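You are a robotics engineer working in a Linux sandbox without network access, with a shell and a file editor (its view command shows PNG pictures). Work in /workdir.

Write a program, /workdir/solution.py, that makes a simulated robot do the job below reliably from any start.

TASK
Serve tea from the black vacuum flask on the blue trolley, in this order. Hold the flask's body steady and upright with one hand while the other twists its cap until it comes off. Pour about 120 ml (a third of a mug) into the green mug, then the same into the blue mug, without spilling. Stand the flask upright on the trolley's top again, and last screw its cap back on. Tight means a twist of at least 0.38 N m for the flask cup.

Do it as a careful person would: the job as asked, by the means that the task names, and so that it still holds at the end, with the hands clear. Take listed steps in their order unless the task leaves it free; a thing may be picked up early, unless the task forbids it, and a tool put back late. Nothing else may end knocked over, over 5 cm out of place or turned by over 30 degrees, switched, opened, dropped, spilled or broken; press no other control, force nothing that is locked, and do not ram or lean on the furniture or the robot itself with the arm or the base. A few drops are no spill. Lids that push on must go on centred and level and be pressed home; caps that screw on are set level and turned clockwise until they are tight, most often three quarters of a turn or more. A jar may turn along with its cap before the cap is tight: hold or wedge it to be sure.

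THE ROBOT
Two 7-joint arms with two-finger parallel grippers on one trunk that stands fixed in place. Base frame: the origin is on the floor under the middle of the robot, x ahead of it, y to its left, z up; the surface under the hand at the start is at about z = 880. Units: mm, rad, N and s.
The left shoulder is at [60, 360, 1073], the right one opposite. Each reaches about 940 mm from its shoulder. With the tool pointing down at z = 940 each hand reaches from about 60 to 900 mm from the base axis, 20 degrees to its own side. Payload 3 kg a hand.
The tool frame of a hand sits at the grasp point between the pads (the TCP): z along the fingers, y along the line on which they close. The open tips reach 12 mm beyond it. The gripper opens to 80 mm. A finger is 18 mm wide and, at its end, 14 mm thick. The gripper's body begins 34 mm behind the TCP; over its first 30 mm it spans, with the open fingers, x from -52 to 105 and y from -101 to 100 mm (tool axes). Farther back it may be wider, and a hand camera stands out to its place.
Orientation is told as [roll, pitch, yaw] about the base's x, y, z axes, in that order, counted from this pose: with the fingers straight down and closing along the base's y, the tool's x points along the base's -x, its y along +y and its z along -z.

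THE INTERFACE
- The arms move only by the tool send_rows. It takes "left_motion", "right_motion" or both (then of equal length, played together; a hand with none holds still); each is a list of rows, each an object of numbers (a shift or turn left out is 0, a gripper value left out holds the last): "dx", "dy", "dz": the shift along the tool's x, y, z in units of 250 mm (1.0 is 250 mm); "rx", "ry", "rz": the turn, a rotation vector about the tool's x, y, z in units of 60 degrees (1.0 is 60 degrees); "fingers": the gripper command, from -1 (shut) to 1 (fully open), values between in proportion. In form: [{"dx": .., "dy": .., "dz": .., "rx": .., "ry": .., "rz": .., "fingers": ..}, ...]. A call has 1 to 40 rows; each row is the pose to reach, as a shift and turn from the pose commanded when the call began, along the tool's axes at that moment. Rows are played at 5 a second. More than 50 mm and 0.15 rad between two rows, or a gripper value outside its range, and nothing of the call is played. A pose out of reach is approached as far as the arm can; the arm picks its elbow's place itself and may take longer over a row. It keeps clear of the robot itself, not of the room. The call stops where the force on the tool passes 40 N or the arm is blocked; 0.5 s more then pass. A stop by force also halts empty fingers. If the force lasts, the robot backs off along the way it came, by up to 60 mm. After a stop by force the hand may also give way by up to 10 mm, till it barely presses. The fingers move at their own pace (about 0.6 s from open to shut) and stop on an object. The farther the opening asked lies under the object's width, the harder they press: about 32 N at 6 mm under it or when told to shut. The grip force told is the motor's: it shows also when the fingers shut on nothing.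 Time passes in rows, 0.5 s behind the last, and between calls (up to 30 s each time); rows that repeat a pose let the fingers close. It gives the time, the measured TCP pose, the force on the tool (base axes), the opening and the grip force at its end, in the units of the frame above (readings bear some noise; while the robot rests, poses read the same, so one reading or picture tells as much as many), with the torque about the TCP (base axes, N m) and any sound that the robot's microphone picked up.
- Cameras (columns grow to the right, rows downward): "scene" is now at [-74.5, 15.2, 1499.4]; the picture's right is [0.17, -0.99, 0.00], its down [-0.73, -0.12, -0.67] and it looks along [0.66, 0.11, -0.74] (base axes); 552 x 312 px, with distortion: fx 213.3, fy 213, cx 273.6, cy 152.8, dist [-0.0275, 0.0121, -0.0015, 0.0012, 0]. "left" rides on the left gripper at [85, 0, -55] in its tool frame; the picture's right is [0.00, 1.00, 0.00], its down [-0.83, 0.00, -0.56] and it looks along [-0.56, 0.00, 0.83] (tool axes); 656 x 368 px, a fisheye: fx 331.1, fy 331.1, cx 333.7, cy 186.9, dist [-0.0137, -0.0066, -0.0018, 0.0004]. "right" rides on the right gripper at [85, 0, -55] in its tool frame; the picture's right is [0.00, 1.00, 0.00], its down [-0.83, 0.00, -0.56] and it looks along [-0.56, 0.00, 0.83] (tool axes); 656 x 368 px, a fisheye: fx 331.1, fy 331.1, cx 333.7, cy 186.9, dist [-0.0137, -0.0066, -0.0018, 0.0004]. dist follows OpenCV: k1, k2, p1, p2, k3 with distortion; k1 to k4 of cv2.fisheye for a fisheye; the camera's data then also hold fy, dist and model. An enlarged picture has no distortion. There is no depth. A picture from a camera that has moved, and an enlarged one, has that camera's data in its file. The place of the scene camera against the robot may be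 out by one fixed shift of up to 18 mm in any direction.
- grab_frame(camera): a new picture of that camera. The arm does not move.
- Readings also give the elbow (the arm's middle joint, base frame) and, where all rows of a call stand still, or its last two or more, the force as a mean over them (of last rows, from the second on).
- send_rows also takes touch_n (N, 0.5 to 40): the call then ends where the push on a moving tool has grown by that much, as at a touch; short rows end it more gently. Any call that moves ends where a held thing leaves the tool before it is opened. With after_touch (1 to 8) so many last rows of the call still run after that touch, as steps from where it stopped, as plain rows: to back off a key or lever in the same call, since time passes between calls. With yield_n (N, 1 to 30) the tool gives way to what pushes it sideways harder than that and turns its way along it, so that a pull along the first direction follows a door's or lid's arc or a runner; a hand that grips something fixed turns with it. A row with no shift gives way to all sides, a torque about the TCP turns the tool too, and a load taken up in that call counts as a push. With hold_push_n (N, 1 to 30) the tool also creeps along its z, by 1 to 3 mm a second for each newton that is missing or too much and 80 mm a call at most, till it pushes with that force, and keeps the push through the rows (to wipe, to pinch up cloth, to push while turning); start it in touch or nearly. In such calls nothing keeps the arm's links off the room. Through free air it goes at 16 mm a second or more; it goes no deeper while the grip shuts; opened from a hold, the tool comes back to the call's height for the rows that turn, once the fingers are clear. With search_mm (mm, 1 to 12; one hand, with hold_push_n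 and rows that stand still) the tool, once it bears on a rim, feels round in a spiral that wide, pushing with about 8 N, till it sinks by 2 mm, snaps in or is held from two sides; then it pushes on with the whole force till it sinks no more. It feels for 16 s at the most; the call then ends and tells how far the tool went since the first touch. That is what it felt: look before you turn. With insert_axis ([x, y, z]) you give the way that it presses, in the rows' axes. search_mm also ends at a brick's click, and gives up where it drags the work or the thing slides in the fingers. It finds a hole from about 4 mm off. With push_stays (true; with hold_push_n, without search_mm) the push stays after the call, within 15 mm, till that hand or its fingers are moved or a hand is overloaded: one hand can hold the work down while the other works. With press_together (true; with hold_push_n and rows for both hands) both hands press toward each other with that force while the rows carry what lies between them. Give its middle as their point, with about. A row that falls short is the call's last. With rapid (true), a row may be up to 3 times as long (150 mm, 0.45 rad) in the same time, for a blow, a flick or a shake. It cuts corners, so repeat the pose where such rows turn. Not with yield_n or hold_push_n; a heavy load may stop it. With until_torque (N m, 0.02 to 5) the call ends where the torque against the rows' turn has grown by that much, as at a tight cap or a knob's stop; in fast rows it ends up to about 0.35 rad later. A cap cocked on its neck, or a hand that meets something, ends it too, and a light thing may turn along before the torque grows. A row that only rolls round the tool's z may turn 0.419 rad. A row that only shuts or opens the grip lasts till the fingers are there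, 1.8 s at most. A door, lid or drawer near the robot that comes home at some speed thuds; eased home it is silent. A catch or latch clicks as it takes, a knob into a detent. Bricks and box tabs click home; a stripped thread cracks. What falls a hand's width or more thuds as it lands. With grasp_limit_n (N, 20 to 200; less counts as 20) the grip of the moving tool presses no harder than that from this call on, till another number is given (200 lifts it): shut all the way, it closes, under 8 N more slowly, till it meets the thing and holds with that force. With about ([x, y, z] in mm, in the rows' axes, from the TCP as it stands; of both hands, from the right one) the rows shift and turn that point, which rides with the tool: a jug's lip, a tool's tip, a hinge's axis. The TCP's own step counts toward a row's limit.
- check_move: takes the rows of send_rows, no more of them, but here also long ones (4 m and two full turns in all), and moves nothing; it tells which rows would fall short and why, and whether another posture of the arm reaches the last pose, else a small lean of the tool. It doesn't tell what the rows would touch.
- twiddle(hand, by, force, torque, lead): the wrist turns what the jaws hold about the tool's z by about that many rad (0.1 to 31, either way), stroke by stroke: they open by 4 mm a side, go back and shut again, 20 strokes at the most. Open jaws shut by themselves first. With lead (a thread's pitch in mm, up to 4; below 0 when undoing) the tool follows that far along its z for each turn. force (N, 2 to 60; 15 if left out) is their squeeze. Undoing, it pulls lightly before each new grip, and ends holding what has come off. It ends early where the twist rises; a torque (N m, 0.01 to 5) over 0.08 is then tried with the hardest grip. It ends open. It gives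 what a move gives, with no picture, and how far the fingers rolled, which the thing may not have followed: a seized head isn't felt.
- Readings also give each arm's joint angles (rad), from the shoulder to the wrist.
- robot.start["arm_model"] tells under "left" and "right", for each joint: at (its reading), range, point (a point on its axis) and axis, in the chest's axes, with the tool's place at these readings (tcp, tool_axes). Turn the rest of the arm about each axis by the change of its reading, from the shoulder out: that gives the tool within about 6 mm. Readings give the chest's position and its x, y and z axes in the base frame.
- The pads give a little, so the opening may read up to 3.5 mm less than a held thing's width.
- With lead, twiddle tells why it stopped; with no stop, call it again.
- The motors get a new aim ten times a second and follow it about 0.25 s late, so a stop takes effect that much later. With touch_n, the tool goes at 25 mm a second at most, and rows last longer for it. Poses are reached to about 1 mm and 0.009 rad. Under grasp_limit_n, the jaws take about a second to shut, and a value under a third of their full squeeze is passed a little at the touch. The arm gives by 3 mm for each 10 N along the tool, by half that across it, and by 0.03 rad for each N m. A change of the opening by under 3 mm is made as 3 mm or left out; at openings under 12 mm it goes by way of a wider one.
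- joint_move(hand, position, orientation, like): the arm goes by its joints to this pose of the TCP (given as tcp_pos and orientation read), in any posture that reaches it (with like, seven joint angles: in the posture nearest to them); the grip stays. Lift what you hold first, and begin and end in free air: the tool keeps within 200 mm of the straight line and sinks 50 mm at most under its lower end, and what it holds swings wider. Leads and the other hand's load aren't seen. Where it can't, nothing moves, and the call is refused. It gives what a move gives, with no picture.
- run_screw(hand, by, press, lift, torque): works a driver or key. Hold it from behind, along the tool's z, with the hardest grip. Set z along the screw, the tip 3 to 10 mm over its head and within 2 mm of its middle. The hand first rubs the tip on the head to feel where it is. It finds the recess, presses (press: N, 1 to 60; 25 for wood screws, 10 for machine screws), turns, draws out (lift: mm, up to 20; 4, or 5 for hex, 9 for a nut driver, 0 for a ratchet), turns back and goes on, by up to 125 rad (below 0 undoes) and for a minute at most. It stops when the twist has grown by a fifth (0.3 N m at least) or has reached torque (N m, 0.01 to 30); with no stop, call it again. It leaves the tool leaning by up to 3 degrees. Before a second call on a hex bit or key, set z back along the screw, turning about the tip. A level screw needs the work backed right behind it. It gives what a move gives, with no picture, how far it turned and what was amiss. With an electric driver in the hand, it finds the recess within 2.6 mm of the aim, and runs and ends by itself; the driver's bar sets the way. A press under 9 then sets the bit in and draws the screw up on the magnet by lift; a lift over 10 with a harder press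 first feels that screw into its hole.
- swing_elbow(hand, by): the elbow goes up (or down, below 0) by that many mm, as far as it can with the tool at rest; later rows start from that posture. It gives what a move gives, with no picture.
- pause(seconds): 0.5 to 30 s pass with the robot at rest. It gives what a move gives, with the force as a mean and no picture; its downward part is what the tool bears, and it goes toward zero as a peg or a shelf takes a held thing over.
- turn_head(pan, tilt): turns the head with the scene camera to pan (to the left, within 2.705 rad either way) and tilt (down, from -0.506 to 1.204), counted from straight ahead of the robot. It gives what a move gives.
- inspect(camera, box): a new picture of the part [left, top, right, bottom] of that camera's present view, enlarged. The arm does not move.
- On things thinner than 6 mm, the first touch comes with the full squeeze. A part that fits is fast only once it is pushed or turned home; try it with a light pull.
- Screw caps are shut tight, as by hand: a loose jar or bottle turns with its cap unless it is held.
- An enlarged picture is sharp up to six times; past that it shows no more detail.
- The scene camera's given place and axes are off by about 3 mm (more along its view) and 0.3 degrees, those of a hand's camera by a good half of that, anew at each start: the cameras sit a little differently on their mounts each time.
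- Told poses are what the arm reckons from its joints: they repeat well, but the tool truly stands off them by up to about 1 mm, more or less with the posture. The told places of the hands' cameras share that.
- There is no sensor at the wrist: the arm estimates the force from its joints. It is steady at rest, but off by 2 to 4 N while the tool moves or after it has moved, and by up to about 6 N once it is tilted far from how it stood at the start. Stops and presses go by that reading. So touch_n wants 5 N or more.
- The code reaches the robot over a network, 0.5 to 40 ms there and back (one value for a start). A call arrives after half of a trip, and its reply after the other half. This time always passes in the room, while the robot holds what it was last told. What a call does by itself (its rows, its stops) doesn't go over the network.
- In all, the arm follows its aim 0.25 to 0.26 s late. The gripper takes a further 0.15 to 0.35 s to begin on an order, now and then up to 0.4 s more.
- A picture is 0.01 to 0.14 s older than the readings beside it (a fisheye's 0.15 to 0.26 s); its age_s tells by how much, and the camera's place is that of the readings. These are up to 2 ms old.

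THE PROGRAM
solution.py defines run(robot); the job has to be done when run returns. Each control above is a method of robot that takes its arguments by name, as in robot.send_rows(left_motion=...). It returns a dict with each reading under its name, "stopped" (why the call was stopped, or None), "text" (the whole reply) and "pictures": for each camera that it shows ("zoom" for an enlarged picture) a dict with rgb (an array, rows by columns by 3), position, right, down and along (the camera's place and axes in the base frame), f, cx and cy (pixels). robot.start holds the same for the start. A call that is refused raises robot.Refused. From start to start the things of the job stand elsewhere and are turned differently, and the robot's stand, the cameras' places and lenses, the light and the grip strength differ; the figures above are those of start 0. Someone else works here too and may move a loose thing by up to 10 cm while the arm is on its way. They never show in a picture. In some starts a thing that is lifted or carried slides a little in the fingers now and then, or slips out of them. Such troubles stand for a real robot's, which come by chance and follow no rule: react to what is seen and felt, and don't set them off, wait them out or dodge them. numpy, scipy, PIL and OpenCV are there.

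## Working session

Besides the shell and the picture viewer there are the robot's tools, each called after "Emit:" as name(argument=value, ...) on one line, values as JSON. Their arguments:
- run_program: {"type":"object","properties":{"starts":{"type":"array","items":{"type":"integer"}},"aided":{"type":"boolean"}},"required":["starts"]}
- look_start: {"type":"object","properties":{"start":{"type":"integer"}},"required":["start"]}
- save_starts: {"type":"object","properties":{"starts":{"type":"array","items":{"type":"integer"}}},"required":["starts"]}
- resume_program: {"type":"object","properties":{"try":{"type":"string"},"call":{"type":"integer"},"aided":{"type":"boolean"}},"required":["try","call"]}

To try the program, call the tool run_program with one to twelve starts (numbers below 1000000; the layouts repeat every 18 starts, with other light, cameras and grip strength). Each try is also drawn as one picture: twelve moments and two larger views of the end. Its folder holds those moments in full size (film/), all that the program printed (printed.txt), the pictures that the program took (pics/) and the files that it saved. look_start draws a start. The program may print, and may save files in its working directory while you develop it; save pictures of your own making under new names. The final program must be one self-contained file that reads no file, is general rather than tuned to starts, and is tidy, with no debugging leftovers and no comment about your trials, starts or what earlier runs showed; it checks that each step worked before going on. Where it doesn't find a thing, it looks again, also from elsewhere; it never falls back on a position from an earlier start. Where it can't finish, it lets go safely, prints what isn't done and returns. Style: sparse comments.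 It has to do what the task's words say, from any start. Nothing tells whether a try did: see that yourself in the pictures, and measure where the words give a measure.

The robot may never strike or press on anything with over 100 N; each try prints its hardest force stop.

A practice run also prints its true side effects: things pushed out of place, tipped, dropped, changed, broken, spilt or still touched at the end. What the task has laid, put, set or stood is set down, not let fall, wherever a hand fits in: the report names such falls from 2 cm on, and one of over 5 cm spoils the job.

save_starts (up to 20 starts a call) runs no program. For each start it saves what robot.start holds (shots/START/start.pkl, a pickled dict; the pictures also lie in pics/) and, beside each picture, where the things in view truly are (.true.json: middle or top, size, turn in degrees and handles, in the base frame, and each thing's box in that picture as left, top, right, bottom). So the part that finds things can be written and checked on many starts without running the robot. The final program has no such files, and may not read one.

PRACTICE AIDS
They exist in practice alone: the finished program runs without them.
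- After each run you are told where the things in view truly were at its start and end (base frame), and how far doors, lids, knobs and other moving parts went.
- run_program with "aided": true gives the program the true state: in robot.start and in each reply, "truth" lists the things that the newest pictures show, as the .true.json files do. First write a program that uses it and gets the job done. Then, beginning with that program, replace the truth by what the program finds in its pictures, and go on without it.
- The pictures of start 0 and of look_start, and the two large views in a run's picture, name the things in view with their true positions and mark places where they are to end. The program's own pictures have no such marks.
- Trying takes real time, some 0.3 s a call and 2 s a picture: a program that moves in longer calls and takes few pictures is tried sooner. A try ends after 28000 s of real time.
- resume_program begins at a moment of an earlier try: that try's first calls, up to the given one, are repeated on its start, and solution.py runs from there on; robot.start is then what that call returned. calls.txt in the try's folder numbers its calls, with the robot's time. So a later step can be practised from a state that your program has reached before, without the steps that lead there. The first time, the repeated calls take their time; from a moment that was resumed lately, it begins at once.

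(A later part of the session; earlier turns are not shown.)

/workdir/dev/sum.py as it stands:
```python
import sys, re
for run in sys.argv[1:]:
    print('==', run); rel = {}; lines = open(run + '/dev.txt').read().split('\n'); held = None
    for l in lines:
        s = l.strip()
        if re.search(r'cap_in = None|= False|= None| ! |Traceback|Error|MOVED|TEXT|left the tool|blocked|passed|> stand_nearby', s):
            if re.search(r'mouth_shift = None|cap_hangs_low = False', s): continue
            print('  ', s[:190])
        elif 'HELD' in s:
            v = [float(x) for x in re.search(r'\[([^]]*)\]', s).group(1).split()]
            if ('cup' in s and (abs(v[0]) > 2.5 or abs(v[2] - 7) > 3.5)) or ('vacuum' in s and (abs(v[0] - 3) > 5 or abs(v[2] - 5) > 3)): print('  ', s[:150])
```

Emit:
run_program(starts=[19,20,22,23,25,27,28,29,30,31,32,33], aided=true)

```text
start 19: the program ran to its end; ended at 273 s after 296 calls; force stops 0; side effects: none; picture: runs/022_start19/film.png
truly, at the start (base frame, mm): vacuum flask middle [463.0, -77.0, 1002.0], turned 34.0 degrees; enamel mug middle [386.0, 125.0, 923.0], turned -122.0 degrees; enamel mug middle [610.0, 123.0, 923.0], turned -64.0 degrees; hoist trolley top top [600.0, -20.0, 883.0], turned 90.0 degrees; flask cup middle [463.0, -77.0, 1102.0], turned 34.0 degrees
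truly, at the end (base frame, mm): vacuum flask middle [462.0, -76.0, 1002.0], turned 29.0 degrees; enamel mug middle [386.0, 125.0, 923.0], turned -122.0 degrees; enamel mug middle [610.0, 123.0, 923.0], turned -64.0 degrees; hoist trolley top top [600.0, -20.0, 883.0], turned 90.0 degrees; flask cup middle [462.0, -76.0, 1102.0], turned 146.0 degrees
The green mug: 122 ml
The blue mug: 115 ml
Cap: turned 355 degrees, up to 0.60 N m
Tea is served.

start 20: the program ran to its end; ended at 451 s after 399 calls; force stops 0; side effects: hoist flask/cap is still touched; hoist flask/cap was dropped, not set down; picture: runs/022_start20/film.png
truly, at the start (base frame, mm): vacuum flask middle [377.0, -89.0, 1002.0], turned -31.0 degrees; enamel mug middle [547.0, 7.0, 923.0], turned 28.0 degrees; enamel mug middle [512.0, -195.0, 923.0], turned -78.0 degrees; hoist trolley top top [550.0, -70.0, 883.0], turned 90.0 degrees; flask cup middle [377.0, -89.0, 1102.0], turned -31.0 degrees
truly, at the end (base frame, mm): vacuum flask middle [337.0, -109.0, 1002.0], turned -38.0 degrees; enamel mug middle [547.0, 7.0, 923.0], turned 28.0 degrees; enamel mug middle [512.0, -195.0, 923.0], turned -78.0 degrees; hoist trolley top top [550.0, -70.0, 883.0], turned 90.0 degrees
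The green mug: 126 ml
The blue mug: 116 ml
Could not screw the cap on: the cap keeps slipping
Could not take the right hand away: the flask is not seen standing with its cap on
Not done: screw the cap on; take the right hand away

start 22: the program ran to its end; ended at 298 s after 303 calls; force stops 0; side effects: none; picture: runs/022_start22/film.png
truly, at the start (base frame, mm): vacuum flask middle [350.0, -212.0, 1002.0], turned 28.0 degrees; enamel mug middle [371.0, 120.0, 923.0], turned 85.0 degrees; enamel mug middle [679.0, -34.0, 923.0], turned 152.0 degrees; hoist trolley top top [550.0, -20.0, 883.0], turned 90.0 degrees; flask cup middle [350.0, -212.0, 1102.0], turned 28.0 degrees
truly, at the end (base frame, mm): vacuum flask middle [352.0, -170.0, 1002.0], turned -13.0 degrees; enamel mug middle [371.0, 120.0, 923.0], turned 85.0 degrees; enamel mug middle [679.0, -34.0, 923.0], turned 152.0 degrees; hoist trolley top top [550.0, -20.0, 883.0], turned 90.0 degrees; flask cup middle [352.0, -170.0, 1102.0], turned 150.0 degrees
truly, parts that move: hoist trolley top drawer slides from 0 (shut) to 396 (open) mm: 0 at the start, 0 to 0 on the way, 0 at the end
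The green mug: 116 ml
The blue mug: 124 ml
Cap: turned 346 degrees, up to 0.59 N m
Tea is served.

start 23: the program ran to its end; ended at 296 s after 340 calls; force stops 0; side effects: none; picture: runs/022_start23/film.png
truly, at the start (base frame, mm): vacuum flask middle [396.0, -183.0, 1002.0], turned 63.0 degrees; enamel mug middle [510.0, 123.0, 923.0], turned 42.0 degrees; enamel mug middle [746.0, -16.0, 923.0], turned 139.0 degrees; hoist trolley top top [650.0, -20.0, 883.0], turned 90.0 degrees; flask cup middle [396.0, -183.0, 1102.0], turned 63.0 degrees
truly, at the end (base frame, mm): vacuum flask middle [437.0, -182.0, 1002.0], turned 38.0 degrees; enamel mug middle [510.0, 123.0, 923.0], turned 42.0 degrees; enamel mug middle [746.0, -16.0, 923.0], turned 139.0 degrees; hoist trolley top top [650.0, -20.0, 883.0], turned 90.0 degrees; flask cup middle [437.0, -182.0, 1102.0], turned 173.0 degrees
The green mug: 127 ml
The blue mug: 64 ml
Could not pour into the blue mug: the amount is not right
Cap: turned 349 degrees, up to 0.64 N m
Not done: pour into the blue mug

start 25: the program ran to its end; ended at 310 s after 325 calls; force stops 0; side effects: none; picture: runs/022_start25/film.png
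truly, at the start (base frame, mm): vacuum flask middle [623.0, -39.0, 1002.0], turned -144.0 degrees; enamel mug middle [476.0, 17.0, 923.0], turned -94.0 degrees; enamel mug middle [723.0, 133.0, 923.0], turned -40.0 degrees; hoist trolley top top [600.0, -20.0, 883.0], turned 90.0 degrees; flask cup middle [623.0, -39.0, 1102.0], turned -144.0 degrees
truly, at the end (base frame, mm): vacuum flask middle [622.0, -38.0, 1002.0], turned -143.0 degrees; enamel mug middle [476.0, 17.0, 923.0], turned -94.0 degrees; enamel mug middle [723.0, 133.0, 923.0], turned -40.0 degrees; hoist trolley top top [600.0, -20.0, 883.0], turned 90.0 degrees; flask cup middle [622.0, -38.0, 1102.0], turned -28.0 degrees
The green mug: 119 ml
The blue mug: 121 ml
Cap: turned 339 degrees, up to 0.61 N m
Tea is served.

start 27: the program ran to its end; ended at 278 s after 294 calls; force stops 0; side effects: none; picture: runs/022_start27/film.png
truly, at the start (base frame, mm): vacuum flask middle [432.0, -56.0, 1002.0], turned 25.0 degrees; enamel mug middle [687.0, 109.0, 923.0], turned -39.0 degrees; enamel mug middle [722.0, -115.0, 923.0], turned -139.0 degrees; hoist trolley top top [650.0, -20.0, 883.0], turned 90.0 degrees; flask cup middle [432.0, -56.0, 1102.0], turned 25.0 degrees
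truly, at the end (base frame, mm): vacuum flask middle [434.0, -56.0, 1002.0], turned 13.0 degrees; enamel mug middle [687.0, 109.0, 923.0], turned -39.0 degrees; enamel mug middle [722.0, -115.0, 923.0], turned -139.0 degrees; hoist trolley top top [650.0, -20.0, 883.0], turned 90.0 degrees; flask cup middle [434.0, -56.0, 1102.0], turned 124.0 degrees
The green mug: 126 ml
The blue mug: 113 ml
Cap: turned 358 degrees, up to 0.79 N m
Tea is served.

start 28: the program ran to its end; ended at 327 s after 329 calls; force stops 0; side effects: none; picture: runs/022_start28/film.png
truly, at the start (base frame, mm): vacuum flask middle [538.0, -221.0, 1002.0], turned 152.0 degrees; enamel mug middle [555.0, 77.0, 923.0], turned 3.0 degrees; enamel mug middle [699.0, -56.0, 923.0], turned -10.0 degrees; hoist trolley top top [600.0, -70.0, 883.0], turned 90.0 degrees; flask cup middle [538.0, -221.0, 1102.0], turned 152.0 degrees
truly, at the end (base frame, mm): vacuum flask middle [519.0, -178.0, 1002.0], turned 146.0 degrees; enamel mug middle [555.0, 77.0, 923.0], turned 3.0 degrees; enamel mug middle [699.0, -56.0, 923.0], turned -10.0 degrees; hoist trolley top top [600.0, -70.0, 883.0], turned 90.0 degrees; flask cup middle [519.0, -178.0, 1102.0], turned -96.0 degrees
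The green mug: 122 ml
The blue mug: 119 ml
Cap: turned 341 degrees, up to 0.64 N m
Tea is served.

start 29: the program ran to its end; ended at 304 s after 328 calls; force stops 0; side effects: none; picture: runs/022_start29/film.png
truly, at the start (base frame, mm): vacuum flask middle [337.0, -176.0, 1002.0], turned -72.0 degrees; enamel mug middle [425.0, 61.0, 923.0], turned 167.0 degrees; enamel mug middle [582.0, 163.0, 923.0], turned 11.0 degrees; hoist trolley top top [600.0, 30.0, 883.0], turned 90.0 degrees; flask cup middle [337.0, -176.0, 1102.0], turned -72.0 degrees
truly, at the end (base frame, mm): vacuum flask middle [378.0, -137.0, 1002.0], turned -116.0 degrees; enamel mug middle [425.0, 61.0, 923.0], turned 167.0 degrees; enamel mug middle [582.0, 163.0, 923.0], turned 11.0 degrees; hoist trolley top top [600.0, 30.0, 883.0], turned 90.0 degrees; flask cup middle [378.0, -137.0, 1102.0], turned 51.0 degrees
The green mug: 122 ml
The blue mug: 123 ml
Cap: turned 351 degrees, up to 0.59 N m
Tea is served.

start 30: the program ran to its end; ended at 307 s after 325 calls; force stops 0; side effects: none; picture: runs/022_start30/film.png
truly, at the start (base frame, mm): vacuum flask middle [501.0, -172.0, 1002.0], turned -107.0 degrees; enamel mug middle [552.0, 89.0, 923.0], turned 79.0 degrees; enamel mug middle [876.0, 93.0, 923.0], turned -148.0 degrees; hoist trolley top top [650.0, -20.0, 883.0], turned 90.0 degrees; flask cup middle [501.0, -172.0, 1102.0], turned -107.0 degrees
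truly, at the end (base frame, mm): vacuum flask middle [501.0, -173.0, 1002.0], turned -115.0 degrees; enamel mug middle [552.0, 89.0, 923.0], turned 79.0 degrees; enamel mug middle [876.0, 93.0, 923.0], turned -148.0 degrees; hoist trolley top top [650.0, -20.0, 883.0], turned 90.0 degrees; flask cup middle [501.0, -173.0, 1102.0], turned 1.0 degrees
The green mug: 117 ml
The blue mug: 122 ml
Cap: turned 344 degrees, up to 0.58 N m
Tea is served.

start 31: the program ran to its end; ended at 298 s after 312 calls; force stops 0; side effects: none; picture: runs/022_start31/film.png
truly, at the start (base frame, mm): vacuum flask middle [556.0, -123.0, 1002.0], turned 86.0 degrees; enamel mug middle [379.0, 114.0, 923.0], turned -44.0 degrees; enamel mug middle [719.0, 205.0, 923.0], turned -169.0 degrees; hoist trolley top top [600.0, 30.0, 883.0], turned 90.0 degrees; flask cup middle [556.0, -123.0, 1102.0], turned 86.0 degrees
truly, at the end (base frame, mm): vacuum flask middle [556.0, -123.0, 1002.0], turned 87.0 degrees; enamel mug middle [379.0, 114.0, 923.0], turned -44.0 degrees; enamel mug middle [719.0, 205.0, 923.0], turned -169.0 degrees; hoist trolley top top [600.0, 30.0, 883.0], turned 90.0 degrees; flask cup middle [556.0, -123.0, 1102.0], turned -156.0 degrees
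The green mug: 120 ml
The blue mug: 123 ml
Cap: turned 335 degrees, up to 0.59 N m
Tea is served.

start 32: the program ran to its end; ended at 301 s after 306 calls; force stops 0; side effects: none; picture: runs/022_start32/film.png
truly, at the start (base frame, mm): vacuum flask middle [504.0, -115.0, 1002.0], turned 167.0 degrees; enamel mug middle [492.0, 97.0, 923.0], turned 152.0 degrees; enamel mug middle [706.0, -55.0, 923.0], turned -4.0 degrees; hoist trolley top top [600.0, -70.0, 883.0], turned 90.0 degrees; flask cup middle [504.0, -115.0, 1102.0], turned 167.0 degrees
truly, at the end (base frame, mm): vacuum flask middle [504.0, -114.0, 1002.0], turned 167.0 degrees; enamel mug middle [492.0, 97.0, 923.0], turned 152.0 degrees; enamel mug middle [706.0, -55.0, 923.0], turned -4.0 degrees; hoist trolley top top [600.0, -70.0, 883.0], turned 90.0 degrees; flask cup middle [504.0, -114.0, 1102.0], turned -81.0 degrees
The green mug: 123 ml
The blue mug: 122 ml
Cap: turned 348 degrees, up to 0.70 N m
Tea is served.

start 33: the program ran to its end; ended at 290 s after 290 calls; force stops 0; side effects: none; picture: runs/022_start33/film.png
truly, at the start (base frame, mm): vacuum flask middle [467.0, -102.0, 1002.0], turned -168.0 degrees; enamel mug middle [509.0, 17.0, 923.0], turned -171.0 degrees; enamel mug middle [668.0, -48.0, 923.0], turned -179.0 degrees; hoist trolley top top [650.0, -20.0, 883.0], turned 90.0 degrees; flask cup middle [467.0, -102.0, 1102.0], turned -168.0 degrees
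truly, at the end (base frame, mm): vacuum flask middle [467.0, -123.0, 1002.0], turned -168.0 degrees; enamel mug middle [509.0, 17.0, 923.0], turned -171.0 degrees; enamel mug middle [668.0, -48.0, 923.0], turned -179.0 degrees; hoist trolley top top [650.0, -20.0, 883.0], turned 90.0 degrees; flask cup middle [467.0, -123.0, 1102.0], turned -56.0 degrees
The green mug: 116 ml
The blue mug: 119 ml
Cap: turned 392 degrees, up to 0.68 N m
Tea is served.
```

```bash
cd /workdir; python3 dev/sum.py runs/022_start* | cut -c1-220 | head -80
```

```text
== runs/022_start19
   #57 TEXT the left forearm leant on something, up to 5 N
   #58 TEXT the left forearm leant on something, up to 7 N
   #59 send_rows t=74.8 STOP stopped in row 5 (left hand): the arm was blocked; the commanded pose is now the measured one
   #59 TEXT the left forearm leant on something, up to 29 N
   #60 t=76.1 MOVED flask cup [647. -55. 939.] -> [647. -56. 914.] yaw -2.0 tilt 0; L [646.3, -56.6, 948.0] R [461.6, -83.1, 1005.8]
   #262 TEXT the left forearm leant on something, up to 36 N
   #263 TEXT the left forearm leant on something, up to 39 N
   #263 t=212.1 HELD flask cup [-4.99 -0.29 16.5 ] tilt 0 at [649. -58. 915.] open 72.1 force 38.3
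   #264 TEXT the left forearm leant on something, up to 12 N
   #276 TEXT the left tool went since the first touch: [-3.8, -2.1, -47.0]
== runs/022_start20
   #61 send_rows t=78.3 STOP stopped in row 7 (left hand): the held thing left the tool; the commanded pose is now the measured one
   #61 TEXT heard: thud
   #61 t=78.3 MOVED flask cup [ 376.  -88. 1182.] -> [417.  17. 919.] yaw -75.0 tilt 90; L [316.7, 44.7, 1189.1] R [376.7, -94.1, 1004.5]
   #66 t=84.4 cap_in = None
   #213 t=177.8 HELD vacuum flask [ 6.17 -0.31  9.33] tilt 81 at [ 617. -240. 1001.] open 70.7 force 35.1
   #285 t=237.9 cap_in = None
   #285 t=237.9 cap_in = None
   #295 t=252.7 cap_in = None
   #295 t=252.7 cap_in = None
   #305 t=269.1 cap_in = None
   #305 t=269.1 cap_in = None
   #308 t=275.5 HELD flask cup [-4.18 -0.28  2.98] tilt 90 at [416.  19. 919.] open 71.7 force 36.3
   #312 t=282.6 lift_cap = False
   #323 t=299.5 cap_in = None
   #323 t=299.5 cap_in = None
   #327 t=308.1 MOVED flask cup [416.  19. 919.] -> [416.  16. 978.] yaw -78.0 tilt 90; L [420.1, 17.6, 980.8] R [337.1, -114.8, 1004.4]
   #330 t=310.3 MOVED flask cup [416.  16. 978.] -> [ 416.   16. 1034.] yaw -77.0 tilt 90; L [420.4, 17.1, 1036.8] R [337.1, -114.7, 1004.4]
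   #332 t=313.0 MOVED flask cup [ 416.   16. 1034.] -> [ 356.   51. 1187.] yaw -78.0 tilt 90; L [360.0, 52.2, 1189.9] R [337.2, -114.8, 1004.4]
   #334 t=318.6 MOVED flask cup [ 356.   51. 1187.] -> [ 339. -107. 1196.] yaw 133.0 tilt 90; L [337.3, -108.7, 1199.2] R [337.1, -114.7, 1004.4]
   #336 t=322.0 HELD flask cup [ 4.26 -0.41  3.49] tilt 90 at [ 333. -111. 1195.] open 74.8 force 35.1
   #339 TEXT the left tool went since the first touch: [1.1, 5.7, 0.9]
   #343 t=347.0 seat_cap = False
   #349 TEXT the left tool went since the first touch: [0.4, 5.7, 0.4]
   #353 t=375.9 seat_cap = False
   #359 TEXT the left tool went since the first touch: [0.8, 5.9, 0.4]
   #363 t=405.2 lift_cap = False
   #364 t=406.5 MOVED flask cup [ 333. -109. 1157.] -> [ 334. -113. 1157.] yaw -74.0 tilt 90; L [338.3, -107.3, 1160.8] R [336.8, -114.9, 1004.4]
   #367 t=410.4 HELD flask cup [ 5.24 -0.26  7.82] tilt 93 at [ 333. -109. 1156.] open 71.7 force 36.3
   #371 t=415.0 lift_cap = False
   #375 t=420.3 HELD flask cup [ 4.43 -0.3   7.41] tilt 93 at [ 333. -110. 1156.] open 71.7 force 35.8
   #379 t=424.9 lift_cap = False
   #383 t=430.1 HELD flask cup [ 4.08 -0.6   7.27] tilt 93 at [ 333. -110. 1156.] open 71.7 force 35.8
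   #387 t=434.9 lift_cap = False
   #391 t=440.4 HELD flask cup [ 4.87 -0.4   7.11] tilt 93 at [ 333. -110. 1156.] open 71.7 force 35.9
   #391 ! lift_off_neck Unfinished('the cap keeps slipping')
   #391 ! seat_cap Unfinished('the cap keeps slipping')
   #394 t=444.0 MOVED flask cup [ 333. -110. 1156.] -> [263. -31. 971.] yaw -65.0 tilt 40; L [278.3, -73.3, 1189.3] R [336.8, -114.9, 1004.4]
   #395 TEXT heard: thud, thud
   #399 t=450.6 flask_ahead = None
   #399 ! clear_right Unfinished('the flask is not seen standing with its cap on')
== runs/022_start22
   #98 t=114.0 HELD vacuum flask [ 6.21 -0.57  8.39] tilt 69 at [348. -27. 990.] open 71.4 force 34.1
   #160 t=151.7 HELD vacuum flask [10.29 -0.55  9.21] tilt 0 at [ 420.  -84. 1018.] open 70.9 force 38.8
   #172 t=163.4 HELD vacuum flask [13.59  0.01 11.91] tilt 27 at [ 539.  -63. 1017.] open 70.7 force 38.9
   #175 t=166.2 HELD vacuum flask [15.35 -0.52 14.8 ] tilt 46 at [570. -56. 994.] open 70.7 force 38.7
== runs/022_start23
   #279 ! fill Unfinished('the amount is not right')
== runs/022_start25
== runs/022_start27
== runs/022_start28
   #34 t=33.6 MOVED flask cup [ 538. -221. 1102.] -> [ 538. -221. 1118.] yaw 152.0 tilt 0; L [549.1, 102.5, 1342.8] R [538.4, -226.0, 1021.9]
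   #35 t=34.5 MOVED flask cup [ 538. -221. 1118.] -> [ 528. -200. 1122.] yaw 152.0 tilt 0; L [549.3, 102.4, 1342.6] R [528.3, -205.5, 1025.9]
   #36 t=35.5 MOVED flask cup [ 528. -200. 1122.] -> [ 517. -181. 1123.] yaw 152.0 tilt 0; L [549.1, 102.4, 1342.7] R [517.1, -185.8, 1027.4]
   #37 t=36.2 MOVED flask cup [ 517. -181. 1123.] -> [ 518. -181. 1119.] yaw 152.0 tilt 0; L [549.0, 102.6, 1342.8] R [518.1, -185.4, 1022.5]
   #42 t=40.3 MOVED flask cup [ 518. -181. 1119.] -> [ 518. -181. 1102.] yaw 152.0 tilt 0; L [549.1, 102.6, 1342.7] R [518.3, -185.4, 1005.4]
== runs/022_start29
   #148 t=138.8 HELD vacuum flask [ 5.27 -0.46  8.85] tilt 1 at [ 369. -132. 1015.] open 71.1 force 33.9
   #183 t=165.9 HELD vacuum flask [ 6.96 -0.03 11.51] tilt 55 at [633.  52. 990.] open 70.8 force 33.3
   #274 t=219.6 HELD vacuum flask [10.93 -0.1  12.71] tilt 4 at [ 419. -123. 1023.] open 70.8 force 33.6
== runs/022_start30
   #151 t=136.8 HELD vacuum flask [ 5.93 -0.31 10.57] tilt 15 at [ 415.  -77. 1015.] open 71.0 force 35.7
== runs/022_start31
== runs/022_start32
   #64 t=90.3 cap_in = None
   #64 t=90.3 cap_in = None
   #74 t=98.8 cap_in = None
   #74 t=98.8 cap_in = None
   #149 t=143.2 cap_in = None
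```

```bash
cd /workdir; wc -l dev/src/*; cat dev/src/a_geo.py
```

```text
  111 dev/src/a_geo.py
  270 dev/src/b_vis.py
  320 dev/src/c_plan.py
  659 dev/src/d_job.py
   81 dev/src/z_spy.py
 1441 total
"""Serves tea from the vacuum flask: the right hand holds and pours, the left works the cap and watches the mugs."""
import cv2
import numpy as np
from scipy.ndimage import gaussian_filter1d, map_coordinates, maximum_filter
from scipy.optimize import least_squares
from scipy.spatial import KDTree
from scipy.spatial.transform import Rotation

# Sizes in mm; heights count from a thing's foot.
MAT_HALF, ROUGH_TOP = np.array([284.0, 224.0]), 880.0
FLASK_R, FLASK_H, SHOULDER_H, NECK_R, MOUTH_R = 37.5, 238.0, 185.0, 26.0, 23.7
CAPPED_H, CAP_H, CAP_R, CAP_RIM_R = 250.0, 63.0, 36.0, 38.5
MUG_R, MUG_H, HANDLE_R, HANDLE_H = 43.0, 80.0, 75.0, 74.0
RIM_R, RIM_H, BORE_R, BORE_DEPTH = 41.25, 79.2, 38.7, 73.2
GRIP_H, GRIP_DEPTH, CAP_DEPTH, CLEARANCE = 120.0, 5.5, 26.0, 17.0
PORTION, ML_PER_MM = 120.0, np.pi * BORE_R ** 2 / 1000
FIRST_TILT, LAST_TILT = 50.0, 104.0
COLOURS = ("green", "blue")
POSTS = {"cap": [(CAP_RIM_R, CAP_H)], **dict.fromkeys(COLOURS, [(MUG_R, MUG_H), (HANDLE_R, HANDLE_H)])}

UP = np.array([0.0, 0.0, 1.0])
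HOME_AXES = np.diag([-1.0, 1.0, -1.0])
CAMERA = np.array([85.0, 0.0, -55.0])
SIDE_POSTURE = np.array([0.15, 0.17, 0.08, 2.49, 1.77, 1.45, -2.67])
WRIST_CLOCKWISE, WRIST_MIDDLE, WRIST_ANTICLOCKWISE = -2.8, -1.2, 1.3


# Geometry. A pose is a position and a matrix whose columns are the axes.

def unit(v):
    return v / np.linalg.norm(v, axis=-1, keepdims=True)


def apart(a, b):
    return float(np.linalg.norm(a - b))


def heading(angle):
    return np.array([np.cos(angle), np.sin(angle), 0.0])


def bearing_of(v):
    return float(np.arctan2(v[1], v[0]))


def wrapped(angle):
    return (angle + np.pi) % (2 * np.pi) - np.pi


def spin(axis, angle):
    x, y, z = axis
    k = np.array([[0, -z, y], [z, 0, -x], [-y, x, 0]])
    return np.eye(3) + np.sin(angle) * k + (1 - np.cos(angle)) * (k @ k)


def rotvec(R):
    return Rotation.from_matrix(R).as_rotvec()


def side_axes(azimuth):
    z = heading(azimuth)
    return np.c_[-UP, np.cross(z, -UP), z]


def down_axes(azimuth):
    x = heading(azimuth)
    return np.c_[x, np.cross(-UP, x), -UP]


def placed(points, pose):
    return points @ pose[1].T + pose[0]


def raised(pose, height):
    return pose[0] + height * UP, pose[1]


def upright(xy, z, azimuth):
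    return np.r_[xy, z], spin(UP, azimuth)


def lattice(*values):
    return np.stack(np.meshgrid(*values, indexing="ij"), -1).reshape(-1, len(values)).astype(float)


def around(span, step):
    return np.arange(-span, span + step / 2, step)


def circle(centre, radius, angles):
    radius, angles = np.broadcast_arrays(radius, angles)
    return centre + np.stack([radius * np.cos(angles), radius * np.sin(angles), 0 * angles], -1)


def full_turn(n):
    return np.arange(n) * 2 * np.pi / n


def rings(radii_heights, n):
    return np.vstack([circle(h * UP, r, full_turn(n)) for r, h in radii_heights])


def close(a, b, mm, rad):
    return apart(a[0], b[0]) <= mm and np.linalg.norm(rotvec(b[1] @ a[1].T)) <= rad


def steps(a, b, mm, rad):
    turn = rotvec(b[1] @ a[1].T)
    n = max(1, int(np.ceil(max(apart(a[0], b[0]) / mm, np.linalg.norm(turn) / rad))))
    return [(a[0] + s * (b[0] - a[0]), Rotation.from_rotvec(s * turn).as_matrix() @ a[1])
            for s in np.arange(1, n + 1) / n]
```

```bash
cd /workdir; cat dev/src/b_vis.py
```

```text
# Pictures

def project(pic, points):
    d = points - pic["position"]
    x, y, z = d @ pic["right"], d @ pic["down"], d @ pic["along"]
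    if pic.get("model") == "fisheye":
        r = np.hypot(x, y) + 1e-9
        angle = np.arctan2(r, z)
        s = angle * np.polyval([*pic["dist"][::-1], 1], angle * angle) / r
        u, v = x * s, y * s
    else:
        u, v = x / np.maximum(z, 1e-3), y / np.maximum(z, 1e-3)
        if pic.get("model") == "radial":
            k1, k2, p1, p2, k3 = pic["dist"]
            r2 = u * u + v * v
            g = np.polyval([k3, k2, k1, 1], r2)
            u, v = u * g + 2 * p1 * u * v + p2 * (r2 + 2 * u * u), v * g + p1 * (r2 + 2 * v * v) + 2 * p2 * u * v
    return np.stack([pic["cx"] + pic["f"] * u, pic["cy"] + pic.get("fy", pic["f"]) * v], -1)


def at_height(eye, points, z):
    return eye + (points - eye) * (z - eye[2]) / (points[..., 2:] - eye[2])


def inside(pic, px):
    return ((px > 2) & (px < np.array(pic["rgb"].shape[1::-1]) - 3)).all(-1)


def box_round(pic, point, half):
    middle, r = project(pic, point), half * pic["f"] / apart(point, pic["position"])
    size = pic["rgb"].shape[1::-1]
    return [int(v) for v in np.clip([middle - r, middle + r], 0, size).ravel()]


def sample(image, px):
    planes = image.reshape(*image.shape[:2], -1)
    where = px.reshape(-1, 2).T[::-1]
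    values = [map_coordinates(planes[..., k], where, order=1, mode="nearest") for k in range(planes.shape[2])]
    return np.stack(values, -1).reshape(*px.shape[:-1], *image.shape[2:])


def log_colours(pic, blur=0.8):
    return np.log(cv2.GaussianBlur(pic["rgb"].astype(np.float32), (0, 0), blur) + 8)


def level_view(pic, centre, half, step):
    """The picture as a map of a level square: its points, their log colours and which of them are in view."""
    side = around(half, step)
    points = (centre + lattice(side, side, [0])).reshape(len(side), len(side), 3)
    px = project(pic, points)
    return points, sample(log_colours(pic), px), inside(pic, px)


def edge_field(pic, blur=0.9):
    """Colour gradients (rows, columns, x|y, colour) with smooth shading taken out."""
    image = np.sqrt(pic["rgb"].astype(np.float32) + 10)
    image = cv2.GaussianBlur(image, (0, 0), blur) - 0.8 * cv2.GaussianBlur(image, (0, 0), 4 * blur)
    return np.stack(np.gradient(image, axis=(0, 1))[::-1], 2)


def edge_strength(pic, field, curves, soft):
    """How clearly, from 0 to 1, an edge of the picture runs along each of the curves (..., points, 3)."""
    px = project(pic, curves)
    along = unit(np.gradient(px, axis=-2) + 1e-9)
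    g = sample(field, px)
    across = np.linalg.norm(g[..., 0, :] * along[..., 1:] - g[..., 1, :] * along[..., :1], axis=-1)
    lengthwise = np.linalg.norm(g[..., 0, :] * along[..., :1] + g[..., 1, :] * along[..., 1:], axis=-1)
    clear = np.maximum(0, across - lengthwise)
    return (clear / (clear + soft) * inside(pic, px)).mean(-1)


def flanks(eye, points, axes, radius, lengths):
    """The two outline edges of cylinders as seen from the eye: (cylinder, side, length, 3)."""
    w = points - eye
    w = w - (w * axes).sum(-1, keepdims=True) * axes
    s = np.minimum(radius / np.linalg.norm(w, axis=-1, keepdims=True), 0.99)
    back, out = -radius * s * unit(w), radius * np.sqrt(1 - s * s) * np.cross(axes, unit(w))
    ends = np.stack([points + back + out, points + back - out], -2)
    return ends[..., None, :] + lengths[:, None] * np.broadcast_to(axes, points.shape)[..., None, None, :]


def far_arcs(eye, centres, radius, spread):
    """Arcs of level circles on the side away from the eye, or with a negative radius on the near side."""
    away = np.arctan2(centres[:, 1] - eye[1], centres[:, 0] - eye[0])
    return circle(centres[:, None], radius, away[:, None] + np.linspace(-spread, spread, 15))


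def mount_shift(pic, tool, opening):
    """How far a hand camera sits from its nominal place, from the edges of the pads in its picture."""
    s = np.linspace(0.12, 0.88, 10)[:, None]
    corner = np.array([11.25, opening / 2 + 7.8, -6.05])
    one = np.stack([corner + s * [0, 0, 16.7], corner + s[::-1] * [-18, 0, 0]])
    edges = np.concatenate([one, one[:, ::-1] * [1, -1, 1]])
    grey = np.sqrt(cv2.GaussianBlur(pic["rgb"].astype(np.float32).mean(2), (0, 0), 1.0) + 5)
    slope = np.dstack(np.gradient(grey)[::-1])
    best = np.zeros(3)
    for span, step in ((7, 0.5), (0.6, 0.1)):
        shifts = best + lattice(*[around(span, step)] * 3)
        px = project(pic, placed(edges - shifts[:, None, None], tool))
        along, g = unit(px[..., -1, :] - px[..., 0, :]), sample(slope, px).mean(-2)
        clear = np.sqrt(np.maximum(g[..., 1] * along[..., 0] - g[..., 0] * along[..., 1], 0))
        k = clear.sum(1).argmax()
        best = shifts[k]
    return best if clear[k].min() > 0.5 else None


def trolley_in(pic, near, half):
    """Middle and turn of the trolley's top, from the blue rim round its mat."""
    points, colours, seen = level_view(pic, near, half, 3.0)
    blue = (np.clip(2 * (colours[..., 2] - colours[..., :2].max(-1)), 0, 1) * seen).astype(np.float32)
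    side = around(384, 3.0)
    cells = lattice(side, side).reshape(len(side), len(side), 2)
    best = 0.3, None
    for turn in np.radians(around(30, 2)):
        out = (np.abs(cells @ spin(UP, turn)[:2, :2]) - MAT_HALF).max(-1)
        rim, mat = np.abs(out - 5) < 5, np.abs(out + 7) < 5
        fit = cv2.filter2D(blue, -1, (rim / rim.sum() - mat / mat.sum()).astype(np.float32), borderType=0)
        if fit.max() > best[0]:
            best = fit.max(), (points.reshape(-1, 3)[fit.argmax(), :2], turn)
    return best[1]


def fit_rim(pic, centre):
    """Middle of a mug's rim, from the edge between its white inside and its dark lip; and the share of it seen."""
    grey = cv2.GaussianBlur(pic["rgb"].astype(np.float32).mean(2), (0, 0), 0.9)
    angles, eye = full_turn(90), pic["position"]
    for span in (7.0, 2.5):
        spokes = circle(centre, RIM_R + around(span, 0.1), angles[:, None])
        px = project(pic, spokes)
        fall = -np.gradient(sample(grey, px), axis=1) * inside(pic, px)
        strong = fall.max(1) > max(0.1, 0.2 * np.percentile(fall.max(1), 75))
        if strong.sum() < 20:
            return centre, 0.0
        edge = spokes[np.arange(len(angles)), fall.argmax(1)][strong]
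        fit = least_squares(lambda c: np.linalg.norm(at_height(eye, edge, c[2]) - c, axis=1) - RIM_R,
                            centre, loss="cauchy", f_scale=span / 8)
        centre = fit.x
    return centre, float((np.abs(fit.fun) < 1.0).sum() / len(angles))


def mugs_in(pic, near, half):
    """The middles of the mugs' rims by colour, at the height of near and within half of it."""
    points, colours, seen = level_view(pic, near, half + 50, 2.0)
    light = colours.min(-1)

    def shifted(radius, angle):
        return np.roll(light, np.round(-radius / 2 * heading(angle)[:2]).astype(int), (0, 1))
    drops = [shifted(36, a) - np.minimum(shifted(43, a), shifted(46, a)) for a in full_turn(24)]
    score = np.clip(drops, -0.2, 0.6).mean(0) * seen
    peaks = (score == maximum_filter(score, 25)) & (score > 0.25)
    found = {}
    for guess in points[peaks][np.argsort(-score[peaks])[:6]]:
        centre, share = fit_rim(pic, guess)
        px = project(pic, circle(centre, np.arange(45, 75, 2.0), full_turn(90)[:, None]))
        r, g, b = np.moveaxis(sample(log_colours(pic), px), -1, 0)
        tints = {"green": ((g - r > 0.3) & (g - b > 0.25)).mean(), "blue": ((g - r > 0.3) & (b - g > 0.3)).mean()}
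        colour = max(tints, key=tints.get)
        if share > 0.5 and abs(centre[2] - near[2]) < 35 and tints[colour] > 0.005:
            found.setdefault(colour, at_height(pic["position"], centre, near[2]))
    return found


def dark_and_grey(pic, points):
    colours = sample(log_colours(pic, 1.5), project(pic, points))
    return ((colours.max(-1) < np.log(150)) & (np.ptp(colours, axis=-1) < 0.3)).mean(-1)


def flask_from_above(pic, feet):
    """Which of the feet the capped flask stands on, by its outline; or None."""
    field, eye = edge_field(pic), pic["position"]
    for _ in range(2):
        feet = feet[dark_and_grey(pic, feet[:, None] + np.linspace(20, 235, 12)[:, None] * UP) > 0.9]
        if not len(feet):
            return None
        sides = edge_strength(pic, field, flanks(eye, feet, UP, FLASK_R - 0.5, np.linspace(15, 235, 20)), 0.1)
        crown = edge_strength(pic, field, far_arcs(eye, feet + (CAPPED_H - 4) * UP, CAP_R - 3, 1.2), 0.1)
        score = (sides.sum(1) + sides.min(1) + 2 * crown) / 5
        best = feet[score.argmax()]
        feet = best + lattice(around(6, 1), around(6, 1), [0])
    return best if score.max() > 0.55 else None


def cap_in(pic, feet):
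    """Which of the feet the cap stands on, or None: its crown is a disc a little lighter than the mat."""
    field, grey = edge_field(pic, 1.4), log_colours(pic, 1.2).mean(-1)
    feet = feet[dark_and_grey(pic, feet[:, None] + rings([(26, CAP_H), (26, 0)], 6)) > 0.9]
    for _ in range(2):
        inner, outer = (sample(grey, project(pic, feet[:, None] + rings([r], 32))) for r in ((29, 62), (38.5, 57)))
        feet = feet[np.clip((inner - outer) / 0.1, -1, 1).mean(1) > 0.87]
        if not len(feet):
            return None
        quarters = circle(feet[:, None, None] + (CAP_H - 7) * UP, CAP_R - 2, full_turn(48).reshape(4, 12))
        edges = edge_strength(pic, field, quarters, 0.04)
        score = (edges.mean(1) + edges.min(1)) / 2
        best = feet[score.argmax()]
        feet = best + lattice(around(4, 0.5), around(4, 0.5), [0])
    return best if score.max() > 0.42 else None


def flask_ahead(pic, guess, span):
    """Foot of the capped flask as a hand beside it sees it, from its edges and the black seam under the cap."""
    field, grey, eye = edge_field(pic), log_colours(pic).mean(-1), pic["position"]
    for step in (max(0.5, span / 70), 0.25):
        feet = guess + lattice(around(span, step), around(span, step), [0])
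        feet = feet[np.linalg.norm((feet - eye)[:, :2], axis=1) > FLASK_R + 50]
        below, seam, above = (sample(grey, project(pic, far_arcs(eye, feet + h * UP, -FLASK_R, 0.9)))
                              for h in (SHOULDER_H - 8, SHOULDER_H - 2, SHOULDER_H + 4))
        dark = np.clip(np.minimum(below, above) - seam, 0, 0.6).mean(1) / 0.6
        feet, dark = feet[dark > 0.4], dark[dark > 0.4]
        if not len(feet):
            return None
        sides = edge_strength(pic, field, flanks(eye, feet, UP, FLASK_R, np.linspace(55, 175, 30)), 0.3)
        score = dark * np.sqrt(sides.prod(1))
        guess, span = feet[score.argmax()], 4.0
    return guess if score.max() > 0.3 else None


def flask_in_hand(pic, tool):
    """Where the flask's axis passes the pads and its direction, in the tool frame; and how clear its edges are."""
    lengths = np.linspace(-78, -18, 40)
    depths, leans = lattice(np.arange(-4, 24, 0.25), np.arange(-0.32, 0.2, 0.006)).T
    points, axes = depths[:, None] * UP, unit(leans[:, None] * UP - [1, 0, 0])
    eye = (pic["position"] - tool[0]) @ tool[1]
    edges = flanks(eye, points, axes, FLASK_R, lengths)
    sides = edge_strength(pic, edge_field(pic), placed(edges, tool), 0.15)
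    # Each edge fixes a plane through the camera that touches the flask.
    normals = []
    for side, k in enumerate(sides.argmax(0)):
        n = unit(np.cross(*(edges[k, side, [0, -1]] - eye)))
        normals.append(n * np.sign(n @ (points[k] - eye)))
    axis = unit(np.cross(*normals))
    point = np.linalg.solve([*normals, [1, 0, 0]], [FLASK_R + n @ eye for n in normals] + [0])
    return point, -np.sign(axis[0]) * axis, float(sides.max(0).min())


def mouth_shift(pic, flask, shifts):
    """By which of the shifts, in the flask's own axes, its bright mouth ring lies off its expected place."""
    grey = log_colours(pic, 1.2).mean(-1)
    inner, ring, outer = (sample(grey, project(pic, placed(circle((shifts + FLASK_H * UP)[:, None], r, full_turn(40)),
                                                             flask))) for r in (MOUTH_R - 3.2, MOUTH_R, MOUTH_R + 3.2))
    score = np.clip(ring - np.maximum(inner, outer), -0.1, 0.7).mean(1)
    return shifts[score.argmax()] if score.max() > 0.25 else None


def cap_hangs_low(pic, tool):
    """Whether the far edge of the cap's top shows between the fingers."""
    arcs = circle(np.arange(-4, 16, 0.5)[:, None, None] * UP, CAP_R - 3, np.pi + np.linspace(-0.8, 0.8, 30))
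    return edge_strength(pic, edge_field(pic), placed(arcs, tool), 0.15).max() > 0.5


def tea_in(pic, rim):
    """Millilitres in a mug, from the height at which the tea meets its far wall."""
    angles = bearing_of(rim - pic["position"]) + np.linspace(-0.85, 0.85, 45)
    depths = np.arange(86, 8, -0.25)
    wall = circle(rim, BORE_R, angles) - depths[:, None, None] * UP
    red, _, blue = np.median(sample(log_colours(pic, 1.0), project(pic, wall)), axis=1).T
    tint = red - blue - np.percentile(red - blue, 15)
    brown = np.cumsum(np.clip(tint - 0.25, -0.1, 0.1))
    if brown.max() < 0.5:
        return 0.0
    first = max(0, int(brown.argmax()) - 8)
    line = depths[first + gaussian_filter1d(blue, 2, order=1)[first:first + 40].argmax()]
    return max(1.0, float(BORE_DEPTH - line) * ML_PER_MM)


def tea_if_in_place(pic, rim):
    seen, share = fit_rim(pic, rim)
    return tea_in(pic, rim) if share > 0.35 and apart(seen[:2], rim[:2]) < 6 else None
```

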